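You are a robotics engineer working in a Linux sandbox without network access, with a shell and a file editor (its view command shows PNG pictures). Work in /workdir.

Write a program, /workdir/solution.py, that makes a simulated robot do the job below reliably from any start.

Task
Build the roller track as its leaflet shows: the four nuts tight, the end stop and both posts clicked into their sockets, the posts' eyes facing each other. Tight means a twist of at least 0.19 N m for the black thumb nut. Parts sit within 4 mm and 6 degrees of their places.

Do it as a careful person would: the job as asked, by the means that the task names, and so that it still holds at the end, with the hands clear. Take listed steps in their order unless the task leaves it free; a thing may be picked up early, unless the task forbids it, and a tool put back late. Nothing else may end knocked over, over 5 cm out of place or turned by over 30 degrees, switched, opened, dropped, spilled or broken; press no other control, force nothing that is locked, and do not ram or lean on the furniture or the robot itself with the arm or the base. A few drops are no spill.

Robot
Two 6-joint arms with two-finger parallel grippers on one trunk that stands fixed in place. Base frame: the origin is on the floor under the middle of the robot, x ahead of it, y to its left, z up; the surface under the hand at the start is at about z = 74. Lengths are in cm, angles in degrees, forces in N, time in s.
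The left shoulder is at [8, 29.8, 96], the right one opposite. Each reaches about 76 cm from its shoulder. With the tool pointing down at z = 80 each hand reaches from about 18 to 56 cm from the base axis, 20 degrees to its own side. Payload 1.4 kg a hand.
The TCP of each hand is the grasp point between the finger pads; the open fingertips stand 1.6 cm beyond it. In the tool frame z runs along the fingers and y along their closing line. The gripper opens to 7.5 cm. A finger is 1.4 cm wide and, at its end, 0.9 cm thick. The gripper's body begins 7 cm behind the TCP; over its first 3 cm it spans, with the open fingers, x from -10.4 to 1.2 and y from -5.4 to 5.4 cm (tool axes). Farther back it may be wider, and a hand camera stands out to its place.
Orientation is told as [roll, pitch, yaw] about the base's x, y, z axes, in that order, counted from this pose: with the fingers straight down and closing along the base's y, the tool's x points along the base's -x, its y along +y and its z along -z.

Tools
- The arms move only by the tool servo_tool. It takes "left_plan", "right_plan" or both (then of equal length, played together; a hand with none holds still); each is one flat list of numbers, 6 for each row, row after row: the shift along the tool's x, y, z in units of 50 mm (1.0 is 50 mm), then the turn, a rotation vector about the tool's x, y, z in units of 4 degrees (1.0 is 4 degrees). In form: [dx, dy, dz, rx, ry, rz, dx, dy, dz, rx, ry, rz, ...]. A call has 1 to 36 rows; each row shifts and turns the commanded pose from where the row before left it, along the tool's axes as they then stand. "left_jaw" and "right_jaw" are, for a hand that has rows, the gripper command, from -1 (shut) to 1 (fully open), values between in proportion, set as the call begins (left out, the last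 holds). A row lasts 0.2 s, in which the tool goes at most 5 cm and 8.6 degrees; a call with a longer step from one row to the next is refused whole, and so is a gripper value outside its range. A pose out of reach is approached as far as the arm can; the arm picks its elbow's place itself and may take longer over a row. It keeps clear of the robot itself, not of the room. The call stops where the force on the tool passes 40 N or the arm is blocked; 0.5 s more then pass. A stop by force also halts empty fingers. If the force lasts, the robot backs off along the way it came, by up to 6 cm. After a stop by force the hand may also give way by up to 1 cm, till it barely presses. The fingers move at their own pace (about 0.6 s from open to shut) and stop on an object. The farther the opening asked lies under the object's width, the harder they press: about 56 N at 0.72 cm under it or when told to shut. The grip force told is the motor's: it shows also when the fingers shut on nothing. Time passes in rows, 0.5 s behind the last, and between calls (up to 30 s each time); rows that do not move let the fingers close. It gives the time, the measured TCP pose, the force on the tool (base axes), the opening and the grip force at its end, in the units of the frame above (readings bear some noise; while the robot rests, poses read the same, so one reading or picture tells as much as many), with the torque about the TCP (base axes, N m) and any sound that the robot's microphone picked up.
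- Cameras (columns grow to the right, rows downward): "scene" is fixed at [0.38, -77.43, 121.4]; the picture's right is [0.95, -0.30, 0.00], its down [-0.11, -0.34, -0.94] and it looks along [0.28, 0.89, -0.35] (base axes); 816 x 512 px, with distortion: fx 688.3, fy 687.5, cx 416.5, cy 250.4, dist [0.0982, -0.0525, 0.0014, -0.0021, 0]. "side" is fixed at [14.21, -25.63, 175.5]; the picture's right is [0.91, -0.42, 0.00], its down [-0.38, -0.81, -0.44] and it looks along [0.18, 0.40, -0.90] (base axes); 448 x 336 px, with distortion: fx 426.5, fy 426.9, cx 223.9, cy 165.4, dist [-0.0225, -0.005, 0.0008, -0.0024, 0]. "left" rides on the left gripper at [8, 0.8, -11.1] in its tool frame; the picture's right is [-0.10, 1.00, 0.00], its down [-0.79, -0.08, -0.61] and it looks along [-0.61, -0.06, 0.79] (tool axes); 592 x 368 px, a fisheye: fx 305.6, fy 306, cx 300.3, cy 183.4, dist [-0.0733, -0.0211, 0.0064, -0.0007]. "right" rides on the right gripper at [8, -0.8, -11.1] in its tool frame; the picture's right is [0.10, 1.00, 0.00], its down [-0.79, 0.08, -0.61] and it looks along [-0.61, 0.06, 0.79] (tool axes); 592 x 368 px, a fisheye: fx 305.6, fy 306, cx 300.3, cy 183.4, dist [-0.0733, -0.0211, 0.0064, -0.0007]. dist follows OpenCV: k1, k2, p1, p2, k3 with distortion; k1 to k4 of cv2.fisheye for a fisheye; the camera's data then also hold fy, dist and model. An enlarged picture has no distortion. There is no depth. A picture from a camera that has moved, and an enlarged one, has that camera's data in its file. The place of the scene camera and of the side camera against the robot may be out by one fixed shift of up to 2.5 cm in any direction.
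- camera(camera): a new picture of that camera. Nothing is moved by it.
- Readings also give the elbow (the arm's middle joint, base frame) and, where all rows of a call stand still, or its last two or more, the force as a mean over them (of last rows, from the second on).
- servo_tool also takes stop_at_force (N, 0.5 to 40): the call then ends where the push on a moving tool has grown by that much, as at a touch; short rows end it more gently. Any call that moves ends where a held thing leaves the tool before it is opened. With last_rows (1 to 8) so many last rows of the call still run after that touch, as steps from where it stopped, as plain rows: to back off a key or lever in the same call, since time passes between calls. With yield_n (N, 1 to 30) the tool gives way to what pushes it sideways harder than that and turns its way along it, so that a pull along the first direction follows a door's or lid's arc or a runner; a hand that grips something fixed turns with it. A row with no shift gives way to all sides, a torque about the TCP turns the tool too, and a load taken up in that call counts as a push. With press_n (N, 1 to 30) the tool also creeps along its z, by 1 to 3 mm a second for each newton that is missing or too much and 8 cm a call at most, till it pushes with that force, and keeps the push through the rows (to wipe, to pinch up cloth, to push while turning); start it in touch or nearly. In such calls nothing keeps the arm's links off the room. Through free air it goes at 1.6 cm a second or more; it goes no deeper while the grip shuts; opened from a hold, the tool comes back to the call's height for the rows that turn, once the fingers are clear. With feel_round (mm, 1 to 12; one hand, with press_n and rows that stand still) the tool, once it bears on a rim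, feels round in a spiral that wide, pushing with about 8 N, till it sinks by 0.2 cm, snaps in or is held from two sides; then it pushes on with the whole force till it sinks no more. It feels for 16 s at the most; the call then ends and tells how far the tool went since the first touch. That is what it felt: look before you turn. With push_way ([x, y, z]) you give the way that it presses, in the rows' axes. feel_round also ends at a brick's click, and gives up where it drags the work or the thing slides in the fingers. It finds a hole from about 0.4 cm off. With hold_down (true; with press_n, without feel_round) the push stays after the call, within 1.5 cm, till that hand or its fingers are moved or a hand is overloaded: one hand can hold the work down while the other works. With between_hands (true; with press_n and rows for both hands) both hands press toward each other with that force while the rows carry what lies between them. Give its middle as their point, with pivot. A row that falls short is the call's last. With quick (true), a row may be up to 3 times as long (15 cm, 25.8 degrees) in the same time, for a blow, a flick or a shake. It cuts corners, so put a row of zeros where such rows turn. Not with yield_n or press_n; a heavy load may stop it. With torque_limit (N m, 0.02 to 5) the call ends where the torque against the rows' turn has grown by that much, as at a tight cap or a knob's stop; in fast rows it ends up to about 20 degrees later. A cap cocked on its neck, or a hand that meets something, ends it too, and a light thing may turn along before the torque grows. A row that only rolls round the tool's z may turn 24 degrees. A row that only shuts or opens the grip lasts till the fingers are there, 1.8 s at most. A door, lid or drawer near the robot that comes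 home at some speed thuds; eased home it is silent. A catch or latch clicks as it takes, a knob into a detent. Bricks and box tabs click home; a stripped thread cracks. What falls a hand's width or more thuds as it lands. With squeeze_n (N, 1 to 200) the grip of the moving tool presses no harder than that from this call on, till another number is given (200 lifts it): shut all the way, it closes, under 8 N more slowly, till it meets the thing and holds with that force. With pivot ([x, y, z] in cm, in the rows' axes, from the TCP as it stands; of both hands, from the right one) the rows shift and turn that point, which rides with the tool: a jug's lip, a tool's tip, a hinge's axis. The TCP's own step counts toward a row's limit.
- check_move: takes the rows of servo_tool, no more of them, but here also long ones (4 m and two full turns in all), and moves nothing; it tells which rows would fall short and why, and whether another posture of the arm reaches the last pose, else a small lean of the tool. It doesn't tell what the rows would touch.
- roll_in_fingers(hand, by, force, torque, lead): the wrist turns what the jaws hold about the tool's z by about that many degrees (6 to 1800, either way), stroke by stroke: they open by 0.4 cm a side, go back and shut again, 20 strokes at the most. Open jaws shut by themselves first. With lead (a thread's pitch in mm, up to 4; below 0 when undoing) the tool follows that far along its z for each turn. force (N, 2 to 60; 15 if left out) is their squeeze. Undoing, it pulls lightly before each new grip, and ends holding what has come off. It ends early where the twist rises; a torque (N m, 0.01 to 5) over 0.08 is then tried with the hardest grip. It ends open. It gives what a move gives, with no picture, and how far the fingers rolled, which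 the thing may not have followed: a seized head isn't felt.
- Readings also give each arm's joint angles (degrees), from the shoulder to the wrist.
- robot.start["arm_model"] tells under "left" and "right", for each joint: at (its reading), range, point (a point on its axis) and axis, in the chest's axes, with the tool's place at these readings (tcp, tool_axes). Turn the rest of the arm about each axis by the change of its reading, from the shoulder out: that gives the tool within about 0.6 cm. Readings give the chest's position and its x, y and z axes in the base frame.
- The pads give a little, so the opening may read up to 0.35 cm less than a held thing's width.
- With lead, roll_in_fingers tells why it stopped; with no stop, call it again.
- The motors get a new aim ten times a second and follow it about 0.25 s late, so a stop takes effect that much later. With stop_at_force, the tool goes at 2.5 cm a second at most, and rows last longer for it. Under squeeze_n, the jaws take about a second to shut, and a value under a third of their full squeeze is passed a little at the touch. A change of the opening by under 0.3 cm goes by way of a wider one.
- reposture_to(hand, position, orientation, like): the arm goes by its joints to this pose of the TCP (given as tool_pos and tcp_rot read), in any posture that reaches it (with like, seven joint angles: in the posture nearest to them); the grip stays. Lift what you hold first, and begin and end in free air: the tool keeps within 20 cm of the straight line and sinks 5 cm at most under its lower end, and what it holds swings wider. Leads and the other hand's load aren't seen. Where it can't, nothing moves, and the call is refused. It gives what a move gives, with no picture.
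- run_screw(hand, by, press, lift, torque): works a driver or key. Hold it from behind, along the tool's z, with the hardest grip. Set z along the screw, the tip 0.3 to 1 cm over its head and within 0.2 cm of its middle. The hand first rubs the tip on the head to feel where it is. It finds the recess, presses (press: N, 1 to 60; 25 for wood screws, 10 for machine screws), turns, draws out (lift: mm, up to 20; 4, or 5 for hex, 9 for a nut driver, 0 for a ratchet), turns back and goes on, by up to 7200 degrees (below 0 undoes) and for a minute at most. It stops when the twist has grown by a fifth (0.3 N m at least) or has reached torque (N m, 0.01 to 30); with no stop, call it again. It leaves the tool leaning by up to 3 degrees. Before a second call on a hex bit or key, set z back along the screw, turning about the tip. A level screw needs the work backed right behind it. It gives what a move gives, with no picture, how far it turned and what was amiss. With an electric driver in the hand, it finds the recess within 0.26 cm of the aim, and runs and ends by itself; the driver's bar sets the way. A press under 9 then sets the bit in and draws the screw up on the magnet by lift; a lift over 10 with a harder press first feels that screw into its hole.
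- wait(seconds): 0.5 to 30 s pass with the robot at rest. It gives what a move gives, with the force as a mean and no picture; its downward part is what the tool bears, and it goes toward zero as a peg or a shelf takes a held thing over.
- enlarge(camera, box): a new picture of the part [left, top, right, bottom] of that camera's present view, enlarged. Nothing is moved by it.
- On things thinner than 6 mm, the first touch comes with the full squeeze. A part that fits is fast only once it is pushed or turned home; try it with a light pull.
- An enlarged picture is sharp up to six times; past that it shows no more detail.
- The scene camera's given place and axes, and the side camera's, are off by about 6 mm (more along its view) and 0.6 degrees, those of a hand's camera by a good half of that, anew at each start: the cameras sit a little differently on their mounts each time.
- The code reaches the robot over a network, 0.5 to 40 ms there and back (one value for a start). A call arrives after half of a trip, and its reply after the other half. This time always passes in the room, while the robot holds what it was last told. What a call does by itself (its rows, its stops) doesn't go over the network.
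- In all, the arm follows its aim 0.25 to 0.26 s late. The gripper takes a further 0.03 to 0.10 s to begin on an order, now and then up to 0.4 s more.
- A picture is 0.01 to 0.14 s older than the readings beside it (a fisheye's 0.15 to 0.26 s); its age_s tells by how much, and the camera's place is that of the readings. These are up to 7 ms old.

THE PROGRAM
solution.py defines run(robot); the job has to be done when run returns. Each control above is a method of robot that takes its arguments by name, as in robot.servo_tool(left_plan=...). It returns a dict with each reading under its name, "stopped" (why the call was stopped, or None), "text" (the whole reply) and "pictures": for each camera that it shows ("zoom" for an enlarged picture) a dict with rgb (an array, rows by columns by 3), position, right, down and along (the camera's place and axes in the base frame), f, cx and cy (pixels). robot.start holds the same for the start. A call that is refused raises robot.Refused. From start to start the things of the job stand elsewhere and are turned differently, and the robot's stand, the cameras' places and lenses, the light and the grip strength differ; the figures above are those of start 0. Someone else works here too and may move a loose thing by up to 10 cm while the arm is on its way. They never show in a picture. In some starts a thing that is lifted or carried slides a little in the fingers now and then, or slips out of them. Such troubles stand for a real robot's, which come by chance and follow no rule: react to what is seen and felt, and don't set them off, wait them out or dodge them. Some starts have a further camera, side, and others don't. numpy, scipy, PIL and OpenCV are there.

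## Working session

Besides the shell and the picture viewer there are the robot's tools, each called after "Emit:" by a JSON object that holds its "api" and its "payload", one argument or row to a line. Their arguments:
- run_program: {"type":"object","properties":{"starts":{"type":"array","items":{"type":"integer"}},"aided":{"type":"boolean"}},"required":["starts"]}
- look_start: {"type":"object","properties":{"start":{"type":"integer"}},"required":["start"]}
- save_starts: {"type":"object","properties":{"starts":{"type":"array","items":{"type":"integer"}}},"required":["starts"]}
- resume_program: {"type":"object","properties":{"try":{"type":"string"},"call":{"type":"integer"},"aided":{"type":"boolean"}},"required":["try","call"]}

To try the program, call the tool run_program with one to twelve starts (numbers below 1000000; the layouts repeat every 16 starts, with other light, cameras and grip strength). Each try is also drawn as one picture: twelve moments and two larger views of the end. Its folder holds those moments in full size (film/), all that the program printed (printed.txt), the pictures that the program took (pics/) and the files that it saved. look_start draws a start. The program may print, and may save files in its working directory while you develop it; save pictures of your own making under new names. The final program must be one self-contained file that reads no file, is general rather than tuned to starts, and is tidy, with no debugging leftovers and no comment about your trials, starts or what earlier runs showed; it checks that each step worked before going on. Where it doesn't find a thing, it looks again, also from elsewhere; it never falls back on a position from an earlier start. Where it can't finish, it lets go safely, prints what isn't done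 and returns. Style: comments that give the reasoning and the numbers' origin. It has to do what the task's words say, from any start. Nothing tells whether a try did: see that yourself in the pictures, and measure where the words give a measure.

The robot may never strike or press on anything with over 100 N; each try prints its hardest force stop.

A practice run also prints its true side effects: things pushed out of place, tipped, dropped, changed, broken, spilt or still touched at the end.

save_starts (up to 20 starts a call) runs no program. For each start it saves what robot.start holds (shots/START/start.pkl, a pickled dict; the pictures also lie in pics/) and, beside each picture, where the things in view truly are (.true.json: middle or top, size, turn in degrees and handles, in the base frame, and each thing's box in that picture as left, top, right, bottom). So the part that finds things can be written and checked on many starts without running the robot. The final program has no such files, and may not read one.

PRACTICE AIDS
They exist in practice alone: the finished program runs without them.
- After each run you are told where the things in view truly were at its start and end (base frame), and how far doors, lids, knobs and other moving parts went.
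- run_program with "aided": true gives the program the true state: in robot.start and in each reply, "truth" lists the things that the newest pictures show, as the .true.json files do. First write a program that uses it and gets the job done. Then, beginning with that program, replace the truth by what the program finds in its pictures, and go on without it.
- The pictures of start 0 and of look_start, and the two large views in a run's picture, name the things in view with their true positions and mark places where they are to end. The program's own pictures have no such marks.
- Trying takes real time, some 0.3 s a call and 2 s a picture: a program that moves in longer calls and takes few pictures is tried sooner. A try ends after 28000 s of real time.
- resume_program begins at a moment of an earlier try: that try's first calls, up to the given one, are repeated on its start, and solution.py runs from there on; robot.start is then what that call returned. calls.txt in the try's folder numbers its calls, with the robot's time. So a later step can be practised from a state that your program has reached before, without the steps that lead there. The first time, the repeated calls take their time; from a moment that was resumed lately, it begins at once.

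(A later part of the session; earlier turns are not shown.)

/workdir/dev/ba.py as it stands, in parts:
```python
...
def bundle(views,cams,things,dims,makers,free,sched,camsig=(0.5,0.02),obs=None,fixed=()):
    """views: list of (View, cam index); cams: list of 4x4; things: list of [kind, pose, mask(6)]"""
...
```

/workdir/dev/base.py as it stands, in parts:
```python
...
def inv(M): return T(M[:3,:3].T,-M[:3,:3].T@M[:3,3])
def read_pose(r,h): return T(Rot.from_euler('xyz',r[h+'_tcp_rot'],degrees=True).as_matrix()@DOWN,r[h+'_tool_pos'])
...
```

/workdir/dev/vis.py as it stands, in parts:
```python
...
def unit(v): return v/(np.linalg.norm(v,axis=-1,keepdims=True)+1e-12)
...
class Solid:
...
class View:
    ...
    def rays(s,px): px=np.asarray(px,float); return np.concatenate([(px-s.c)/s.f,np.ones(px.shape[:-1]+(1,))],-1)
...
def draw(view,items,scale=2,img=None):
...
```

```bash
cd /workdir && cat dev/vis.py dev/models0.py
```

```text
from base import *
from scipy.spatial import ConvexHull
import itertools
def unit(v): return v/(np.linalg.norm(v,axis=-1,keepdims=True)+1e-12)
def apply(M,P): return np.asarray(P,float)@M[:3,:3].T+M[:3,3]
def box(x,y,z): return np.array(list(itertools.product(x,y,z)),float)
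def ring(r,n=24):
    a=np.arange(n)*2*np.pi/n; return np.c_[np.cos(a),np.sin(a)]*r*2/(1+np.cos(np.pi/n))
def drum(levels,at=(0,0,0),axis=2,n=24):
    P=np.vstack([np.c_[ring(r,n),np.full(n,z)] for r,z in levels]); return np.roll(P,axis-2,axis=1)+at
class Solid:
    def __init__(s,pieces,circles=(),floor=None):
        s.pieces=pieces; planes=[]; E=[]
        for V in pieces:
            H=ConvexHull(V); eq=H.equations
            planes.append(eq[np.unique(np.round(eq,4),axis=0,return_index=True)[1]])
            for i,tri in enumerate(H.simplices):
                for k,j in enumerate(H.neighbors[i]):
                    if j>i and eq[i,:3]@eq[j,:3]<0.9999:
                        a,b=V[np.delete(tri,k)]; E.append([a,b,eq[i,:3],eq[j,:3]])
        s.planes=np.vstack(planes); s.first=np.cumsum([0]+[len(p) for p in planes[:-1]])
        E=np.array(E); keep=[]
        t=np.linspace(0.0125,0.9875,40)
        for a,b,n1,n2 in E:
            if floor is not None and max(a[2],b[2])<floor+1e-3: continue
            P=a+t[:,None]*(b-a)
            ok=~s.inside(P+0.01*(n1-unit(n2-n1*(n1@n2))))&~s.inside(P+0.01*(n2-unit(n1-n2*(n1@n2))))
            for i,j in np.flatnonzero(np.diff(np.r_[0,ok,0])).reshape(-1,2):
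                keep.append([a+(b-a)*i/40,a+(b-a)*j/40,n1,n2])
        for P,n in circles:
            keep+=[[a,b,n,unit(P.mean(0)-(a+b)/2)*0+n*(1+1e-3)] for a,b in zip(P,np.roll(P,1,0))]
        s.edges=np.array(keep,float); c=np.sum(s.edges[:,2]*s.edges[:,3],1)
        s.sharp=(c<0.85)|(c>1)
        s.points=np.vstack(pieces)
    def inside(s,P,margin=0):
        return (np.maximum.reduceat(P@s.planes[:,:3].T+s.planes[:,3],s.first,axis=1)<margin).any(1)
    def hides(s,P,eye,margin=0):
        a=(P@s.planes[:,:3].T+s.planes[:,3]-margin).astype(np.float32); b=(s.planes[:,:3]@eye+s.planes[:,3]-margin).astype(np.float32)
        t=a/(a-b+1e-9)
        enter=np.where(a>0,np.where(b>0,2,t),0); leave=np.where((a<=0)&(b>0),t,1)
        return (np.maximum.reduceat(enter,s.first,axis=1)<np.minimum.reduceat(leave,s.first,axis=1)).any(1)
class View:
    def __init__(s,pic,pose=None):
        s.rgb=pic['rgb']; s.f=pic['f']; s.c=np.array([pic['cx'],pic['cy']])-PIX; s.told=cam_pose(pic)
        s.size=np.array(s.rgb.shape[1::-1]); lab=cv2.cvtColor(s.rgb.astype(np.float32)/255,cv2.COLOR_RGB2Lab)
        s.lab=cv2.GaussianBlur(lab,(0,0),0.6)
    def project(s,P): return P[...,:2]/np.maximum(P[...,2:],1e-3)*s.f+s.c
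    def rays(s,px): px=np.asarray(px,float); return np.concatenate([(px-s.c)/s.f,np.ones(px.shape[:-1]+(1,))],-1)
PIX=0.5
def outline(view,solid,M,blockers=(),gap=5.0):
    """Points on the edges of solid (pose M in the camera's frame) that the camera can see, with their directions."""
    eye=inv(M)[:3,3]; E=solid.edges
    f1=np.sum((eye-E[:,0])*E[:,2],1)>0; f2=np.sum((eye-E[:,0])*E[:,3],1)>0
    idx=np.flatnonzero(np.where(solid.sharp,f1|f2,f1^f2)); E=E[idx]
    A,B=apply(M,E[:,0]),apply(M,E[:,1]); ok=np.maximum(A[:,2],B[:,2])>2
    A[:,2]=np.maximum(A[:,2],2); B[:,2]=np.maximum(B[:,2],2)
    length=np.minimum(np.linalg.norm(view.project(A)-view.project(B),axis=1),3000)*ok
    ends=np.cumsum(length)/gap; n=np.diff(np.r_[0,np.round(ends)]).astype(int)
    e=np.repeat(np.arange(len(E)),n); t=(np.arange(len(e))-np.repeat(np.cumsum(n)-n,n)+0.5)/n[e]
    P=E[e,0]+t[:,None]*(E[e,1]-E[e,0]); Q=apply(M,P); px=view.project(Q)
    ok=(Q[:,2]>2)&(px>3).all(1)&(px<view.size-4).all(1); P,e=P[ok],e[ok]
    if len(P):
        ok=~solid.hides(P+0.02*(E[e,2]+E[e,3]),eye); P,e=P[ok],e[ok]
    for other,N,margin in blockers:
        if len(P):
            W=inv(N); ok=~other.hides(apply(W@M,P),W[:3,3],margin); P,e=P[ok],e[ok]
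    return P,unit(E[e,1]-E[e,0]),idx[e]
class Match:
    """Picture edges near the outline of one solid."""
    def __init__(s,view,solid,M,reach,blockers=(),gap=5.0):
        s.view=view; s.P,D,s.edge=outline(view,solid,M,blockers,gap); s.n=len(s.P)
        if not s.n: return
        Q=apply(M,s.P); s.px=view.project(Q); along=unit(view.project(Q+0.01*D@M[:3,:3].T)-s.px); s.normal=along[:,::-1]*[1,-1]
        r=int(np.ceil(reach))+2; o=np.arange(-r,r+1); prof=0
        for k in(-1.7,0,1.7):
            g=((s.px+k*along)[:,None]+o[:,None]*s.normal[:,None]).astype(np.float32)
            prof=prof+cv2.remap(view.lab,g,None,cv2.INTER_LINEAR,borderMode=cv2.BORDER_REPLICATE)
        g=np.linalg.norm(prof[:,2:]-prof[:,:-2],axis=2)/6
        a,b,c=g[:,:-2],g[:,1:-1],g[:,2:]; peak=np.where((b>a)&(b>=c),b,0)
        k=np.argsort(-peak,axis=1)[:,:4]; pick=lambda v:np.take_along_axis(v,k,1)
        s.offset=o[2:-2][k]+np.clip(pick((a-c)/np.minimum(2*(a-2*b+c),-1e-6)),-.5,.5)
        g=pick(peak); s.strength=g**2/(g**2+G0**2)*np.sqrt(g/(g[:,:1]+1e-6))
    def weigh(s,M,sigma):
        Q=apply(M,s.P); moved=np.sum((s.view.project(Q)-s.px)*s.normal,1)
        d=s.offset-moved[:,None]; w=s.strength*np.exp(-0.5*(d/sigma)**2)
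        return Q,d,w
    def normal_eq(s,M,sigma):
        Q,d,w=s.weigh(M,sigma); tot=w.sum(1); r=(w*d).sum(1)/(tot+1e-9); w=tot/(tot+0.15)
        g=np.c_[s.normal,-np.sum(s.normal*Q[:,:2],1)/Q[:,2]]*(s.view.f/Q[:,2:]); g=g@M[:3,:3]
        J=np.c_[g,np.cross(s.P,g)]; w=w/(max(sigma,1.0)**2*4)
        return J.T@(J*w[:,None]),J.T@(w*r)
    def score(s,M,sigma=1.0):
        return float(s.weigh(M,sigma)[2].max(1).mean()) if s.n else 0.0
G0=1.0
def step(x): return T(rv(x[3:6]),x[:3])
def twist(M): return np.r_[M[:3,3],vr(M[:3,:3])]
def fit(terms,prior,reaches=(10,4,2.5),gap=5.0):
    """terms: (view, solid, pose(x), blockers(x)). prior: sigmas of x about 0."""
    n=len(prior); x=np.zeros(n); W=np.diag(1/np.asarray(prior,float)**2)
    for reach in reaches:
        ms=[Match(v,s,pose(x),reach,blockers(x),gap) for v,s,pose,blockers in terms]
        Js=[]
        for _,_,pose,_ in terms:
            Mi=inv(pose(x)); Js.append(np.array([twist(Mi@pose(x+1e-4*e)) for e in np.eye(n)]).T/1e-4)
        for sigma in np.geomspace(reach/2,max(reach/5,0.8),6):
            H=W.copy(); g=-W@x
            for m,J,t in zip(ms,Js,terms):
                if m.n:
                    h,b=m.normal_eq(t[2](x),sigma); H+=J.T@h@J; g+=J.T@b
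            x=x+np.linalg.solve(H,g)*1.3
    return x,np.linalg.inv(H),[(m.score(t[2](x)),m.n) for m,t in zip(ms,terms)]
def draw(view,items,scale=2,img=None):
    im=cv2.resize(view.rgb[:,:,::-1],None,fx=scale,fy=scale,interpolation=cv2.INTER_CUBIC) if img is None else img
    for it in items:
        solid,M=it[:2]; m=Match(view,solid,M,3,it[2] if len(it)>2 else (),gap=5)
        if not m.n: continue
        w=m.weigh(M,1.0)[2].max(1)
        for p,k in zip(m.px,w): cv2.circle(im,tuple(np.round(((p+.5)*scale-.5)*8).astype(int)),8,(0,255,0) if k>0.3 else (255,0,255),-1,cv2.LINE_AA,3)
    return im
from vis import *
BED=dict(t=0.7,px0=9.97,bc=0.17,px1=11.6,cx0=9.2,py=3.6,pw=0.89,sw=0.35,pz=5.4,ch=0.17,chz=0.3,sx=10.8,sr=0.29,sz=7.8,so=1.5,si=1.13,sh=1.58,sc=0.12,scz=0.12,sy=6.2,rx=10.8,L=12.5,W=8)
def make_bed(d):
    g=type('o',(),d)
    P=[box((-g.L,g.L),(-g.W,g.W),(0,g.t))]
    for sx in(1,-1):
        for sy in(1,-1):
            y=sy*g.py
            P.append(np.vstack([box((sx*g.px0,sx*g.px1),(y-g.pw,y+g.pw),(g.t,g.pz-g.chz)),box((sx*(g.px0+g.bc),sx*g.px1),(y-g.pw,y+g.pw),(g.pz,))]))
            for k in(1,-1):
                P.append(np.vstack([box((sx*g.cx0,sx*g.px0),(y+k*g.sw,y+k*g.pw),(g.t,g.pz-g.chz)),box((sx*g.cx0,sx*(g.px0+g.bc)),(y+k*(g.sw+g.ch),y+k*g.pw),(g.pz,))]))
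            P.append(drum([(g.sr,g.pz),(g.sr,g.sz-.08),(g.sr-.08,g.sz)],(sx*g.sx,y,0),n=16))
    for c in((0,g.sy),(0,-g.sy),(g.rx,0)):
        wall=np.vstack([box((r,),(-r,r),(z,)) for r,z in((g.so,g.t),(g.so,g.sh),(g.si+g.sc,g.sh),(g.si,g.sh-g.scz),(g.si,g.t))])
        P+=[apply(T(Rz(a),(*c,0)),wall) for a in(0,90,180,270)]
    return Solid(P,floor=0)
PLATE=dict(L=9.9,T=0.3,H=4.6,nw=0.3,nd=0.9,ch=0.15,chz=0.2,pitch=3.6)
def make_plate(d):
    g=type('o',(),d); P=[box((-g.L,g.L),(-g.T,g.T),(0,g.H-g.nd))]
    for i in range(6):
        a=(i-3)*g.pitch; b=a+g.pitch
        lo=lambda c:(a+c if i else -g.L, b-c if i<5 else g.L)
        P.append(np.vstack([box(lo(g.nw),(-g.T,g.T),(g.H-g.nd,g.H-g.chz)),box(lo(g.nw+g.ch),(-g.T,g.T),(g.H,))]))
    return Solid(P)
RACK=dict(L=9.9,W=4.0,t=0.8,bx0=7.5,bx1=9.5,b0=0.4,b1=1.1,bz=1.6,py=2.6)
def make_rack(d):
    g=type('o',(),d); P=[box((-g.L,g.L),(-g.W,g.W),(0,g.t))]
    for sx,sy,k in itertools.product((1,-1),repeat=3): P.append(box((sx*g.bx0,sx*g.bx1),(sy*g.py+k*g.b0,sy*g.py+k*g.b1),(g.t,g.bz)))
    return Solid(P,floor=0)
def circle(r,at,n=16): return np.c_[ring(r,n),np.zeros(n)]+at
RAIL=dict(L=11.8,W=0.8,H=1.2,hx=10.8,hr=0.35)
def make_rail(d):
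    g=type('o',(),d); return Solid([box((-g.L,g.L),(-g.W,g.W),(0,g.H))],[(circle(g.hr,(s*g.hx,0,g.H)),np.array([0,0,1.])) for s in(1,-1)])
ROLLER=dict(r=1.0,L=3.0,pr=0.25,pL=4.2,c=0.1)
def make_roller(d):
    g=type('o',(),d); return Solid([drum([(g.r-g.c,-g.L),(g.r,g.c-g.L),(g.r,g.L-g.c),(g.r-g.c,g.L)],axis=1),drum([(g.pr,-g.pL),(g.pr,-g.L)],axis=1,n=16),drum([(g.pr,g.pL),(g.pr,g.L)],axis=1,n=16)])
NUT=dict(r=1.22,H=1.4,hr=0.33,z0=0.0)
def make_nut(d):
    g=type('o',(),d); return Solid([drum([(g.r,g.z0),(g.r,g.H)])],[(circle(g.hr,(0,0,g.H)),np.array([0,0,1.]))])
POST=dict(f=1.1,fz=1.0,s=0.55,hz=6.4,hx=0.85,hy=0.85,H=8.4,er=0.65,ez=7.4,ex=1.2)
def make_post(d):
    g=type('o',(),d); return Solid([box((-g.f,g.f),(-g.f,g.f),(0,g.fz)),box((-g.s,g.s),(-g.s,g.s),(g.fz,g.hz)),box((-g.hx,g.hx),(-g.hy,g.hy),(g.hz,g.H)),drum([(g.er,g.hy),(g.er,g.ex)],(0,0,g.ez),axis=1)],floor=0)
STOP=dict(f=1.1,fz=1.0,x=0.5,y=2.3,z0=1.0,H=7.0)
def make_stop(d):
    g=type('o',(),d); return Solid([box((-g.f,g.f),(-g.f,g.f),(0,g.fz)),box((-g.x,g.x),(-g.y,g.y),(g.fz,g.H))],floor=0)
```

```bash
cd /workdir && cat solution.py && ls runs runs/006_start0 start0 start0/pics && cat start0/pics/000_scene.json | head -50
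```

```text
import sys; sys.path.insert(0,'/workdir/dev')
from base import *
np.set_printoptions(suppress=True,linewidth=200)
def run(robot):
    print('begin',time.time())
    d=Dev(robot)
    def go(h,M,**k):
        if reach(h,M)<2: print('unreachable',M[:3,3],ik(h,M)); return False
        d.go(h,M,settle=5,**k); return True
    go('right',tool([26,-42,97],-20))
    for M in (tool([38,34,99],0,-5),tool([40,16,99],0,-5),tool([36,20,95],-60,0),tool([34,24,95],60,0)):
        if go('left',M): d.zoom('left',0,-0.35,0.85,'survey')
    go('left',tool([34,30,97],0,0))
    for j in (1,0,-0.8):
        d.go('left',d.cmd['left'],jaw=j,settle=5); d.zoom('left',0.05,0.05,0.4,'fingers')
    d.go('left',tool([26,42,97],20),jaw=1)
    for M in (tool([38,-20,99],0,-5),tool([38,-3,99],10,-5),tool([34,-4,95],60,0)):
        if go('right',M): d.zoom('right',0,-0.35,0.85,'survey')
    go('right',tool([34,-30,97],0,0))
    for j in (1,0,-0.8):
        d.go('right',d.cmd['right'],jaw=j,settle=5); d.zoom('right',-0.05,0.05,0.4,'fingers')
    for j,yaw in((1,0),(-0.8,0),(1,90),(1,45)):
        d.go('right',tool([34,-30,92],yaw),jaw=j,settle=5)
        p=robot.start['pictures']['scene']; q=apply_(inv(cam_pose(p)),[35,-30,97]); u=q[:2]/q[2]*p['f']+[p['cx'],p['cy']]; r=13*p['f']/q[2]
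        try:
            z=robot.enlarge(camera='scene',box=[int(max(u[0]-r,0)),int(max(u[1]-r*.7,0)),int(min(u[0]+r,816)),int(min(u[1]+r*.7,512))])['pictures']['zoom']
            d.log.append(dict(tag='scene',hand='right',pic=z,r={k:v for k,v in d.r.items() if k!='pictures'}))
        except robot.Refused as e: print(e)
    d.save()
    # friction: joint-space steps
    h='right'; rng=np.random.default_rng(0); a0=ik(h,tool([38,-25,92],30)); go(h,fk(h,a0)); rec=[]
    for i in range(24):
        a=a0+rng.normal(size=6)*[.4,.4,.4,.8,.8,.8]
        d.go(h,fk(h,a),settle=3); rec.append((a,canon(d.r,h),ik(h,read_pose(d.r,h))))
        print(np.round(a-a0,2),np.round(rec[-1][2]-a0,2))
    pickle.dump(rec,open('fric.pkl','wb'))
    print('end',time.time(),d.r['clock'])
def apply_(M,p): return (M@np.r_[p,1])[:3]
runs:
002_start8
003_start8
004_start8
005_start8
006_start0
006_start1
006_start7
006_start9

runs/006_start0:
calls.txt
film
film.png
fric.pkl
log.pkl
pics
printed.txt
solution.py

start0:
pics

start0/pics:
000_left.json
000_left.png
000_right.json
000_right.png
000_scene.json
000_scene.png
000_side.json
000_side.png
{"position": [0.38, -77.43, 121.4], "right": [0.9534, -0.3016, 0.0], "down": [-0.1064, -0.3364, -0.9357], "along": [0.2823, 0.8921, -0.3528], "f": 688.3, "cx": 416.5, "cy": 250.4, "fy": 687.5, "dist": [0.0982, -0.0525, 0.0014, -0.0021, 0], "model": "radial", "age_s": 0.11}
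```

View /workdir/start0/pics/000_scene.png

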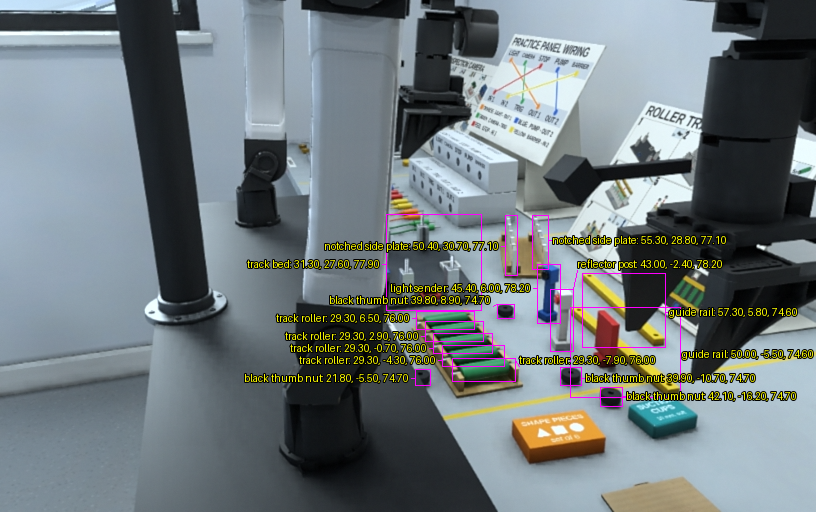

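View /workdir/start0/pics/000_left.png

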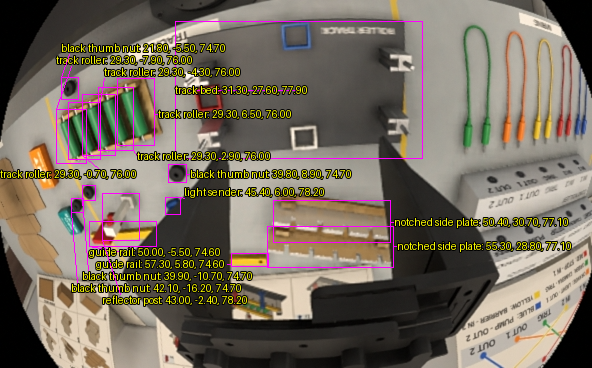

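```bash
cd /workdir && rm -f tmp/ba1.pkl tmp/ba2.pkl && cat mont.py && cat > dev/show.py <<'EOF'
import sys,pickle,cv2,numpy as np
def tile(ims,cols,out='/workdir/tmp/m.png',scale=1.0):
    h=max(i.shape[0] for i in ims); w=max(i.shape[1] for i in ims); rows=(len(ims)+cols-1)//cols
    M=np.zeros((rows*h,cols*w,3),np.uint8)
    for k,i in enumerate(ims): M[k//cols*h:k//cols*h+i.shape[0],k%cols*w:k%cols*w+i.shape[1]]=i
    if scale!=1: M=cv2.resize(M,None,fx=scale,fy=scale,interpolation=cv2.INTER_AREA)
    cv2.imwrite(out,M)
def gam(im,g=0.55): return (255*(im/255.)**g).astype(np.uint8)
EOF
cd dev && python3 -c "
from show import *
L=pickle.load(open('../runs/006_start0/log.pkl','rb'))
print([(l['tag'],l['hand'],l['pic']['rgb'].shape,round(l['pic']['f']),l['r'][l['hand']+'_width']) for l in L])
ims=[gam(l['pic']['rgb'][:,:,::-1]) for l in L if l['tag']=='fingers']
tile(ims,3)
ims=[gam(l['pic']['rgb'][:,:,::-1]) for l in L if l['tag']=='scene']
tile(ims,2,'/workdir/tmp/m2.png')
"
```

```text
import sys,cv2,numpy as np
def mont(files,cols,out,scale=1.0):
    ims=[cv2.imread(f) if isinstance(f,str) else f for f in files]
    if scale!=1: ims=[cv2.resize(i,None,fx=scale,fy=scale,interpolation=cv2.INTER_CUBIC if scale>1 else cv2.INTER_AREA) for i in ims]
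    h=max(i.shape[0] for i in ims); w=max(i.shape[1] for i in ims)
    rows=(len(ims)+cols-1)//cols
    M=np.zeros((rows*h,cols*w,3),np.uint8)
    for k,i in enumerate(ims):
        r,c=divmod(k,cols); M[r*h:r*h+i.shape[0],c*w:c*w+i.shape[1]]=i
        if isinstance(files[k],str): cv2.putText(M,files[k].split('/')[-1][:-4],(c*w+3,r*h+14),0,0.45,(0,255,255),1)
    cv2.imwrite(out,M)
if __name__=='__main__':
    mont(sys.argv[3:],int(sys.argv[1]),'/workdir/tmp/m.png',float(sys.argv[2]))
[('survey', 'left', (592, 592, 3), 346, 7.52), ('survey', 'left', (592, 592, 3), 346, 7.52), ('survey', 'left', (592, 592, 3), 346, 7.52), ('survey', 'left', (592, 592, 3), 346, 7.52), ('fingers', 'left', (592, 592, 3), 737, 7.52), ('fingers', 'left', (592, 592, 3), 737, 3.81), ('fingers', 'left', (592, 592, 3), 737, 0.79), ('survey', 'right', (592, 592, 3), 346, 7.5), ('survey', 'right', (592, 592, 3), 346, 7.5), ('fingers', 'right', (592, 592, 3), 740, 7.5), ('fingers', 'right', (592, 592, 3), 740, 3.8), ('fingers', 'right', (592, 592, 3), 740, 0.81), ('scene', 'right', (510, 816, 3), 1708, 7.5), ('scene', 'right', (510, 816, 3), 1708, 0.81), ('scene', 'right', (510, 816, 3), 1708, 7.49), ('scene', 'right', (510, 816, 3), 1708, 7.49)]
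```

View /workdir/tmp/m.png

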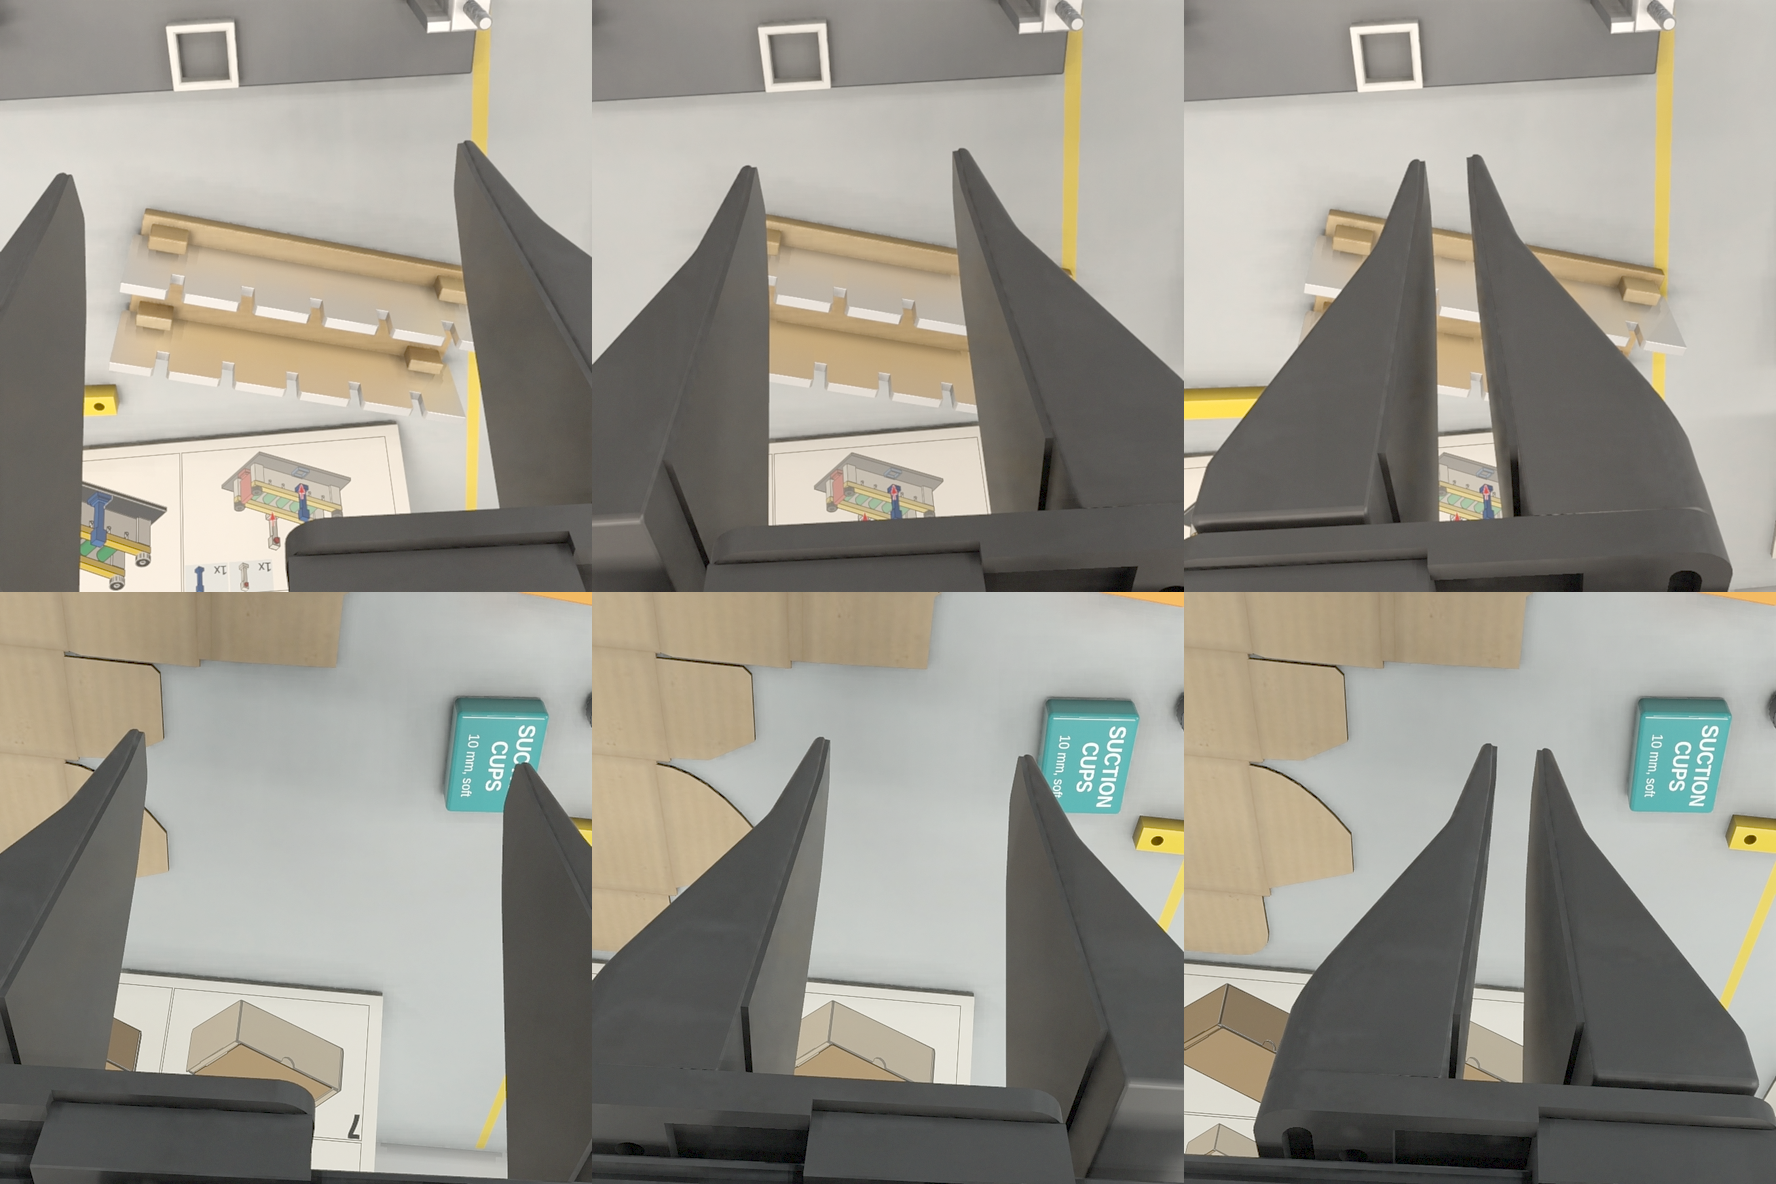

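View /workdir/tmp/m2.png

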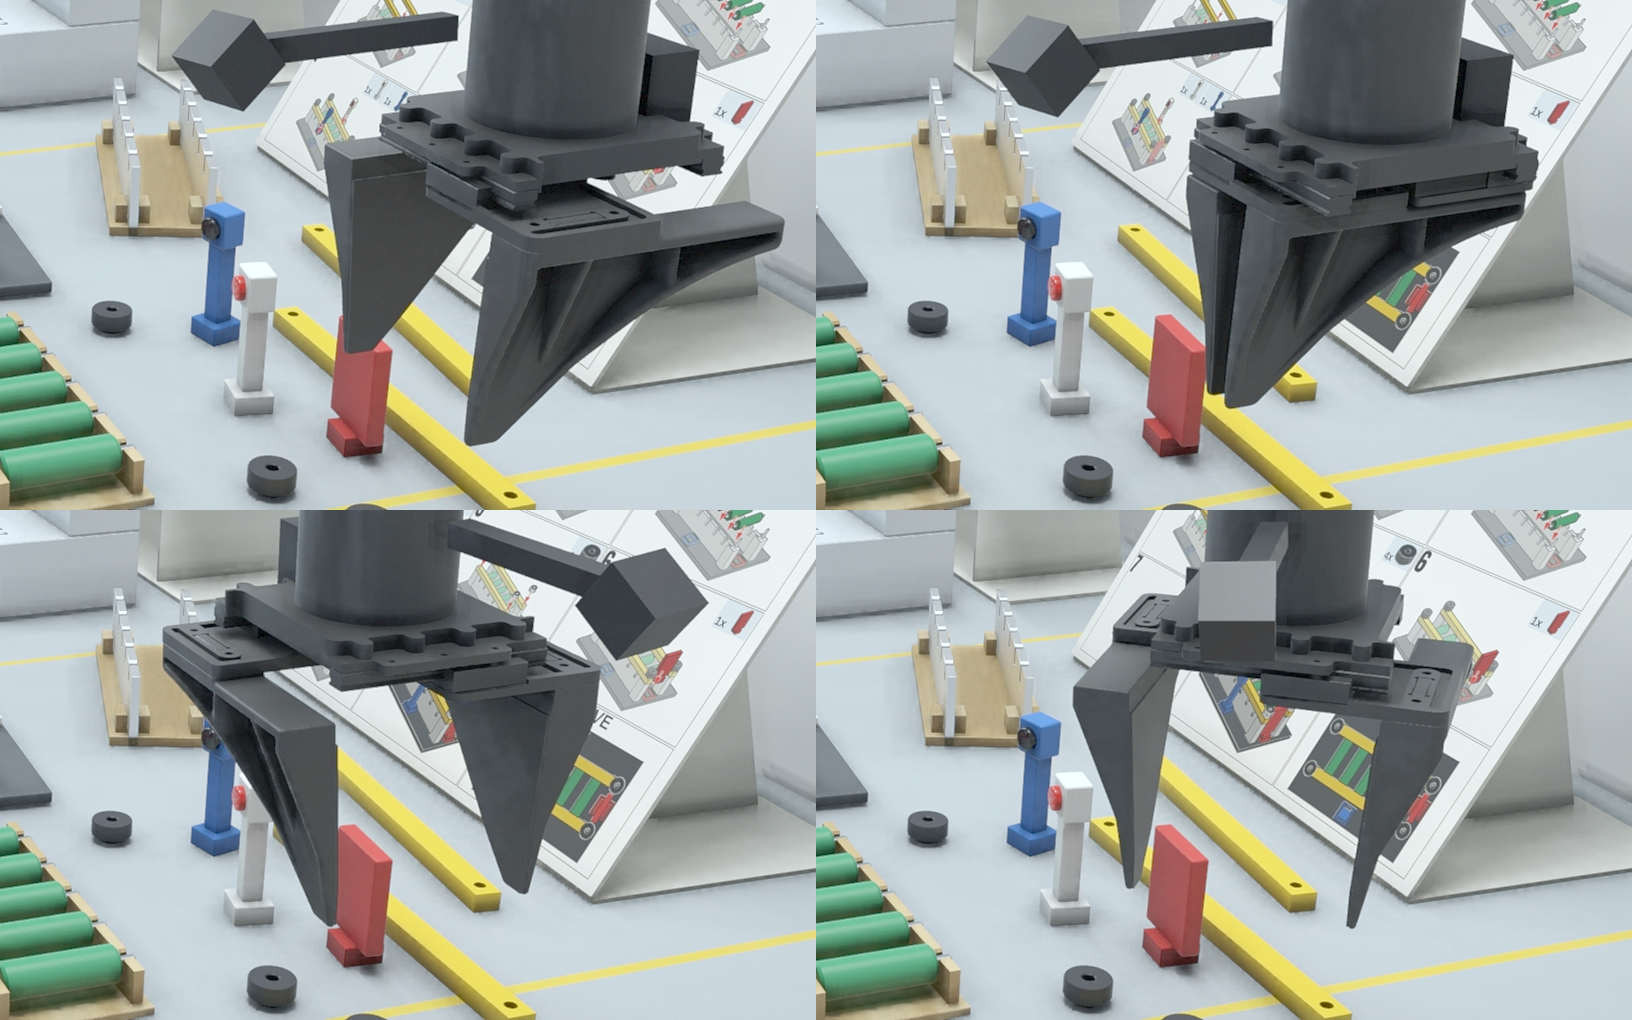

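```bash
cd /workdir/dev && cat ba.py && cat > f1.py <<'EOF'
from vis import *
np.set_printoptions(suppress=True,precision=2,linewidth=200)
L=[l for l in pickle.load(open('../runs/006_start0/log.pkl','rb')) if l['tag']=='fingers']
def tri(obs,side):
    A=[];b=[]
    for i,(u,v) in obs:
        l=L[i]; V=View(l['pic']); C=inv(read_pose(l['r'],l['hand']))@V.told; d=unit(C[:3,:3]@V.rays([u%592,v%592])); o=C[:3,3]-[0,side*l['r'][l['hand']+'_width']/2,0]
        P=np.eye(3)-np.outer(d,d); A.append(P); b.append(P@o)
    return np.linalg.lstsq(np.vstack(A),np.hstack(b),rcond=None)[0]
print('tip in+',tri([(0,(458,144)),(1,(954,151)),(2,(1468,156))],1))
print('tip out+',tri([(0,(472,143)),(1,(966,150)),(2,(1479,156))],1))
print('knee+',tri([(0,(540,220)),(1,(1015,235)),(2,(1523,243))],1))
print('tip in-',tri([(0,(73,175)),(1,(757,168)),(2,(1425,162))],-1))
print('tip out-',tri([(0,(61,175)),(1,(744,168)),(2,(1412,162))],-1))
print('knee-',tri([(1,(690,258)),(2,(1377,248))],-1))
print('far tip+',tri([(0,(455,188)),(1,(953,198)),(2,(1468,203))],1))
print('far tip-',tri([(0,(84,218)),(1,(764,208)),(2,(1430,203))],-1))
print('slit+',tri([(1,(1048,438)),(2,(1514,448))],1))
print('slit-',tri([(1,(667,462)),(2,(1382,454))],-1))
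print('base-',tri([(1,(641,515)),(2,(1366,513))],-1))
for l in L[:1]+L[3:4]:
    V=View(l['pic']); print(inv(read_pose(l['r'],l['hand']))@V.told)
# back-project onto the inner plane
def onplane(i,uv,side):
    l=L[i]; V=View(l['pic']); C=inv(read_pose(l['r'],l['hand']))@V.told; d=C[:3,:3]@V.rays([uv[0]%592,uv[1]%592]); y=side*l['r'][l['hand']+'_width']/2
    return C[:3,3]+d*(y-C[1,3])/d[1]
for uv in((84,218),(86,280),(85,400),(81,585)): print(onplane(0,uv,-1))
for uv in((504,816),(503,880),(505,1000),(508,1180)): print(onplane(3,uv,1))
EOF
python3 f1.py
```

```text
from models0 import *
import sys; sys.path.insert(0,'..'); from mont import mont
def edge_vertices(solid):
    out=[]; V=allpts(solid)
    for a,b,_,_ in solid.edges:
        d=unit(b-a); t=(V-a)@d; on=np.linalg.norm(V-a-t[:,None]*d,axis=1)<1e-5; L=np.linalg.norm(b-a)
        lo=np.flatnonzero(on&(t<1e-5)); hi=np.flatnonzero(on&(t>L-1e-5))
        out.append((lo[np.argmax(t[lo])],hi[np.argmin(t[hi])]))
    return np.array(out)
def allpts(s): return np.vstack([s.points]+[P for P,n in getattr(s,'circ',())])
_init=Solid.__init__
def init(s,pieces,circles=(),floor=None):
    s.circ=circles
    if LIGHT: s.points=np.vstack(pieces); return
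    _init(s,pieces,circles,floor)
Solid.__init__=init; LIGHT=False
def bundle(views,cams,things,dims,makers,free,sched,camsig=(0.5,0.02),obs=None,fixed=()):
    """views: list of (View, cam index); cams: list of 4x4; things: list of [kind, pose, mask(6)]"""
    global LIGHT
    names=[(k,n) for k in free for n in free[k]]; nc=len(cams); nt=len(things); N=6*nc+6*nt+len(names)
    for reachcm in sched:
        solids={k:makers[k](dims[k]) for k in set(t[0] for t in things)}; ev={k:edge_vertices(s) for k,s in solids.items()}
        LIGHT=True; dV={(k,n):(allpts(makers[k]({**dims[k],n:dims[k][n]+1e-4}))-allpts(solids[k]))/1e-4 for k,n in names}; LIGHT=False
        rows=[]
        for vi,(v,ci) in enumerate(views):
            Ms=[inv(cams[ci])@t[1] for t in things]
            for ti,t in enumerate(things):
                M=Ms[ti]; s=solids[t[0]]; z=max(M[2,3],8); reach=np.clip(reachcm*v.f/z,2.5,30)
                m=Match(v,s,M,reach,[(solids[u[0]],Ms[j],0) for j,u in enumerate(things) if j!=ti and np.linalg.norm(u[1][:3,3]-t[1][:3,3])<20]+[(a,b,0.3) for a,b in getattr(v,'block',())])
                if m.n<15: continue
                Q=apply(M,m.P); g=np.c_[m.normal,-np.sum(m.normal*Q[:,:2],1)/Q[:,2]]*(v.f/Q[:,2:]); go=g@M[:3,:3]
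                J=np.zeros((m.n,N),np.float32); J[:,6*ci:6*ci+6]=-np.c_[g,np.cross(Q,g)]; J[:,6*nc+6*ti:6*nc+6*ti+6]=np.c_[go,np.cross(m.P,go)]*t[2]
                V=allpts(s); i,j=ev[t[0]][m.edge].T; tt=(np.linalg.norm(m.P-V[i],axis=1)/np.linalg.norm(V[j]-V[i],axis=1))[:,None]
                for q,(k,n) in enumerate(names):
                    if k==t[0]: J[:,6*nc+6*nt+q]=np.sum(go*(dV[k,n][i]*(1-tt)+dV[k,n][j]*tt),1)
                u=np.flatnonzero(np.abs(J).sum(0)>0)
                rows.append((J[:,u],u,m.offset,m.strength,reach,max(1,0.025*v.f/z)))
        W=np.diag(1/np.r_[np.tile(np.repeat(camsig,3),nc),np.tile([1,1,1,.1,.1,.1],nt),np.full(len(names),0.2)]**2)
        for c in fixed: W[6*c:6*c+6,6*c:6*c+6]*=1e8
        x=np.zeros(N)
        for f in np.geomspace(0.5,0.25,6):
            H=W.copy(); b=-W@x
            for J,u,off,st,reach,floor in rows:
                sg=max(reach*f,0.8); d=off-(J@x[u])[:,None]; w=st*np.exp(-.5*(d/sg)**2); tot=w.sum(1); r=(w*d).sum(1)/(tot+1e-9); w=tot/(tot+.15)/max(sg,floor)**2
                H[np.ix_(u,u)]+=J.T@(J*w[:,None]); b[u]+=J.T@(w*r)
            x+=1.3*np.linalg.solve(H,b)
        for c in range(nc): cams[c]=cams[c]@step(x[6*c:6*c+6])
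        for i,t in enumerate(things): t[1]=t[1]@step(x[6*nc+6*i:6*nc+6*i+6])
        for q,(k,n) in enumerate(names): dims[k][n]+=x[6*nc+6*nt+q]
    for k in free: print(k,{n:round(float(v),3) for n,v in dims[k].items()})
    return {k:makers[k](dims[k]) for k in set(t[0] for t in things)}
tip in+ [0.71 0.14 1.57]
tip out+ [0.82 0.35 1.37]
knee+ [ 0.51  0.94 -1.  ]
tip in- [0.73 0.08 1.53]
tip out- [ 0.72 -0.19  1.59]
knee- [ 1.24 -0.55 -1.93]
far tip+ [-0.12  0.06  1.22]
far tip- [-0.21  0.07  1.46]
slit+ [ 0.67  0.5  -5.39]
slit- [ 0.82 -0.3  -5.5 ]
base- [ 0.92 -0.41 -6.32]
[[ -0.1   -0.79  -0.61   8.01]
 [  1.    -0.08  -0.06   0.75]
 [  0.    -0.61   0.79 -11.06]
 [  0.     0.     0.     1.  ]]
[[  0.1   -0.79  -0.61   8.07]
 [  1.     0.08   0.06  -0.84]
 [  0.    -0.61   0.79 -11.02]
 [  0.     0.     0.     1.  ]]
[-0.38 -3.76  1.66]
[-1.28 -3.76  0.71]
[-2.74 -3.76 -1.26]
[-4.61 -3.76 -4.06]
[-0.72  3.75  2.07]
[-1.63  3.75  1.  ]
[-3.04  3.75 -1.09]
[-4.9   3.75 -3.85]
```

```bash
cd /workdir/dev && python3 - <<'EOF'
s=open('ba.py').read()
s=s.replace("                M=Ms[ti]; s=solids","                if obs is not None and ti not in obs[vi]: continue\n                M=Ms[ti]; s=solids")
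s=s.replace("if j!=ti and np.linalg","if j!=ti and (obs is None or j in obs[vi]) and np.linalg")
open('ba.py','w').write(s)
EOF
cat > f2.py <<'EOF'
from ba import *
from show import *
np.set_printoptions(suppress=True,precision=2,linewidth=200)
FING=dict(z0=1.6,n0=0.62,f0=-0.4,t0=0.28,f1=-1.25,n1=0.72,z2=-1.4,n2=0.78,f2=-2.85,t2=0.72,n3=0.85,f3=-4.6,t3=1.55,t1=0.41)
def make_finger(d,side):
    g=type('o',(),d)
    lv=[(g.z0,g.n0,g.f0,g.t0),(0.7,g.n1,g.f1,g.t1),(g.z2,g.n2,g.f2,g.t2),(-4.0,g.n3,g.f3,g.t3)]
    B=[np.array([[n,0,z],[f,0,z],[n,side*t,z],[f,side*min(t,0.28),z]]) for z,n,f,t in lv]
    return Solid([np.vstack(B[i:i+2]) for i in range(3)])
views=[];cams=[];things=[];obs=[];c0=[]
for s in (0,1,7,9):
    L=[l for l in pickle.load(open(f'../runs/006_start{s}/log.pkl','rb')) if l['tag']=='fingers']
    for i,l in enumerate(L):
        h=l['hand']; V=View(l['pic']); C=inv(read_pose(l['r'],h))@V.told
        if i%3==0: cams.append(C); c0.append(C)
        w=l['r'][h+'_width']; obs.append([len(things),len(things)+1]); views.append((V,len(cams)-1))
        things+=[['p',T(p=(0,w/2,0)),np.zeros(6)],['m',T(p=(0,-w/2,0)),np.zeros(6)]]
dims={'p':dict(FING),'m':dict(FING)}; makers={'p':lambda d:make_finger(d,1),'m':lambda d:make_finger(d,-1)}
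S=bundle(views,cams,things,dims,makers,{},[0.5,0.4,0.3,0.2,0.15],obs=obs)
for k in range(4):
    S=bundle(views,cams,things,dims,makers,{'p':list(FING),'m':list(FING)},[0.15,0.1,0.07],obs=obs)
    for n in FING: dims['p'][n]=dims['m'][n]=(dims['p'][n]+dims['m'][n])/2
for a,b in zip(c0,cams): print(b[:3,3]-a[:3,3],np.degrees(vr(b[:3,:3]@a[:3,:3].T)))
ims=[draw(V,[(S[things[t][0]],inv(cams[c])@things[t][1]) for t in o],scale=1) for (V,c),o in zip(views,obs)]
tile([gam(i,0.7) for i in ims[6:12]],3)
EOF
OMP_NUM_THREADS=1 python3 f2.py
```

```text
p {'z0': 1.527, 'n0': 0.599, 'f0': -0.492, 't0': 0.286, 'f1': -1.415, 'n1': 0.6, 'z2': -1.352, 'n2': 0.717, 'f2': -2.805, 't2': 0.699, 'n3': 0.914, 'f3': -4.669, 't3': 1.618, 't1': 0.426}
m {'z0': 1.497, 'n0': 0.636, 'f0': -0.41, 't0': 0.288, 'f1': -1.212, 'n1': 0.633, 'z2': -1.495, 'n2': 0.744, 'f2': -2.714, 't2': 0.707, 'n3': 0.922, 'f3': -4.494, 't3': 1.585, 't1': 0.415}
p {'z0': 1.523, 'n0': 0.552, 'f0': -0.522, 't0': 0.29, 'f1': -1.392, 'n1': 0.546, 'z2': -1.349, 'n2': 0.766, 'f2': -2.748, 't2': 0.661, 'n3': 0.948, 'f3': -4.496, 't3': 1.626, 't1': 0.439}
m {'z0': 1.502, 'n0': 0.575, 'f0': -0.467, 't0': 0.287, 'f1': -1.287, 'n1': 0.583, 'z2': -1.481, 'n2': 0.709, 'f2': -2.723, 't2': 0.712, 'n3': 0.932, 'f3': -4.537, 't3': 1.574, 't1': 0.413}
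p {'z0': 1.535, 'n0': 0.502, 'f0': -0.581, 't0': 0.295, 'f1': -1.441, 'n1': 0.508, 'z2': -1.515, 'n2': 0.888, 'f2': -2.857, 't2': 0.62, 'n3': 0.963, 'f3': -4.458, 't3': 1.634, 't1': 0.44}
m {'z0': 1.466, 'n0': 0.559, 'f0': -0.461, 't0': 0.283, 'f1': -1.273, 'n1': 0.565, 'z2': -1.461, 'n2': 0.687, 'f2': -2.695, 't2': 0.705, 'n3': 0.915, 'f3': -4.447, 't3': 1.563, 't1': 0.409}
p {'z0': 1.533, 'n0': 0.494, 'f0': -0.603, 't0': 0.294, 'f1': -1.45, 'n1': 0.507, 'z2': -1.548, 'n2': 0.895, 'f2': -2.886, 't2': 0.626, 'n3': 0.932, 'f3': -4.441, 't3': 1.648, 't1': 0.437}
m {'z0': 1.414, 'n0': 0.58, 'f0': -0.427, 't0': 0.282, 'f1': -1.209, 'n1': 0.578, 'z2': -1.473, 'n2': 0.679, 'f2': -2.69, 't2': 0.701, 'n3': 0.889, 'f3': -4.435, 't3': 1.554, 't1': 0.403}
[-0.4  -0.06 -0.07] [0.05 0.52 0.11]
[-0.16  0.42 -0.58] [0.94 0.27 0.77]
[ 0.25  0.46 -0.37] [0.75 0.27 1.02]
[-0.3  -0.94  0.14] [-3.11  0.69 -3.35]
[ 0.18 -0.11 -0.04] [0.08 0.79 0.42]
[ 0.72  0.28 -0.5 ] [1.3  0.28 1.05]
[-0.86 -0.19  0.03] [-2.02  2.28 -0.43]
[ 0.35  0.29 -0.28] [ 1.71 -0.02  0.79]
```

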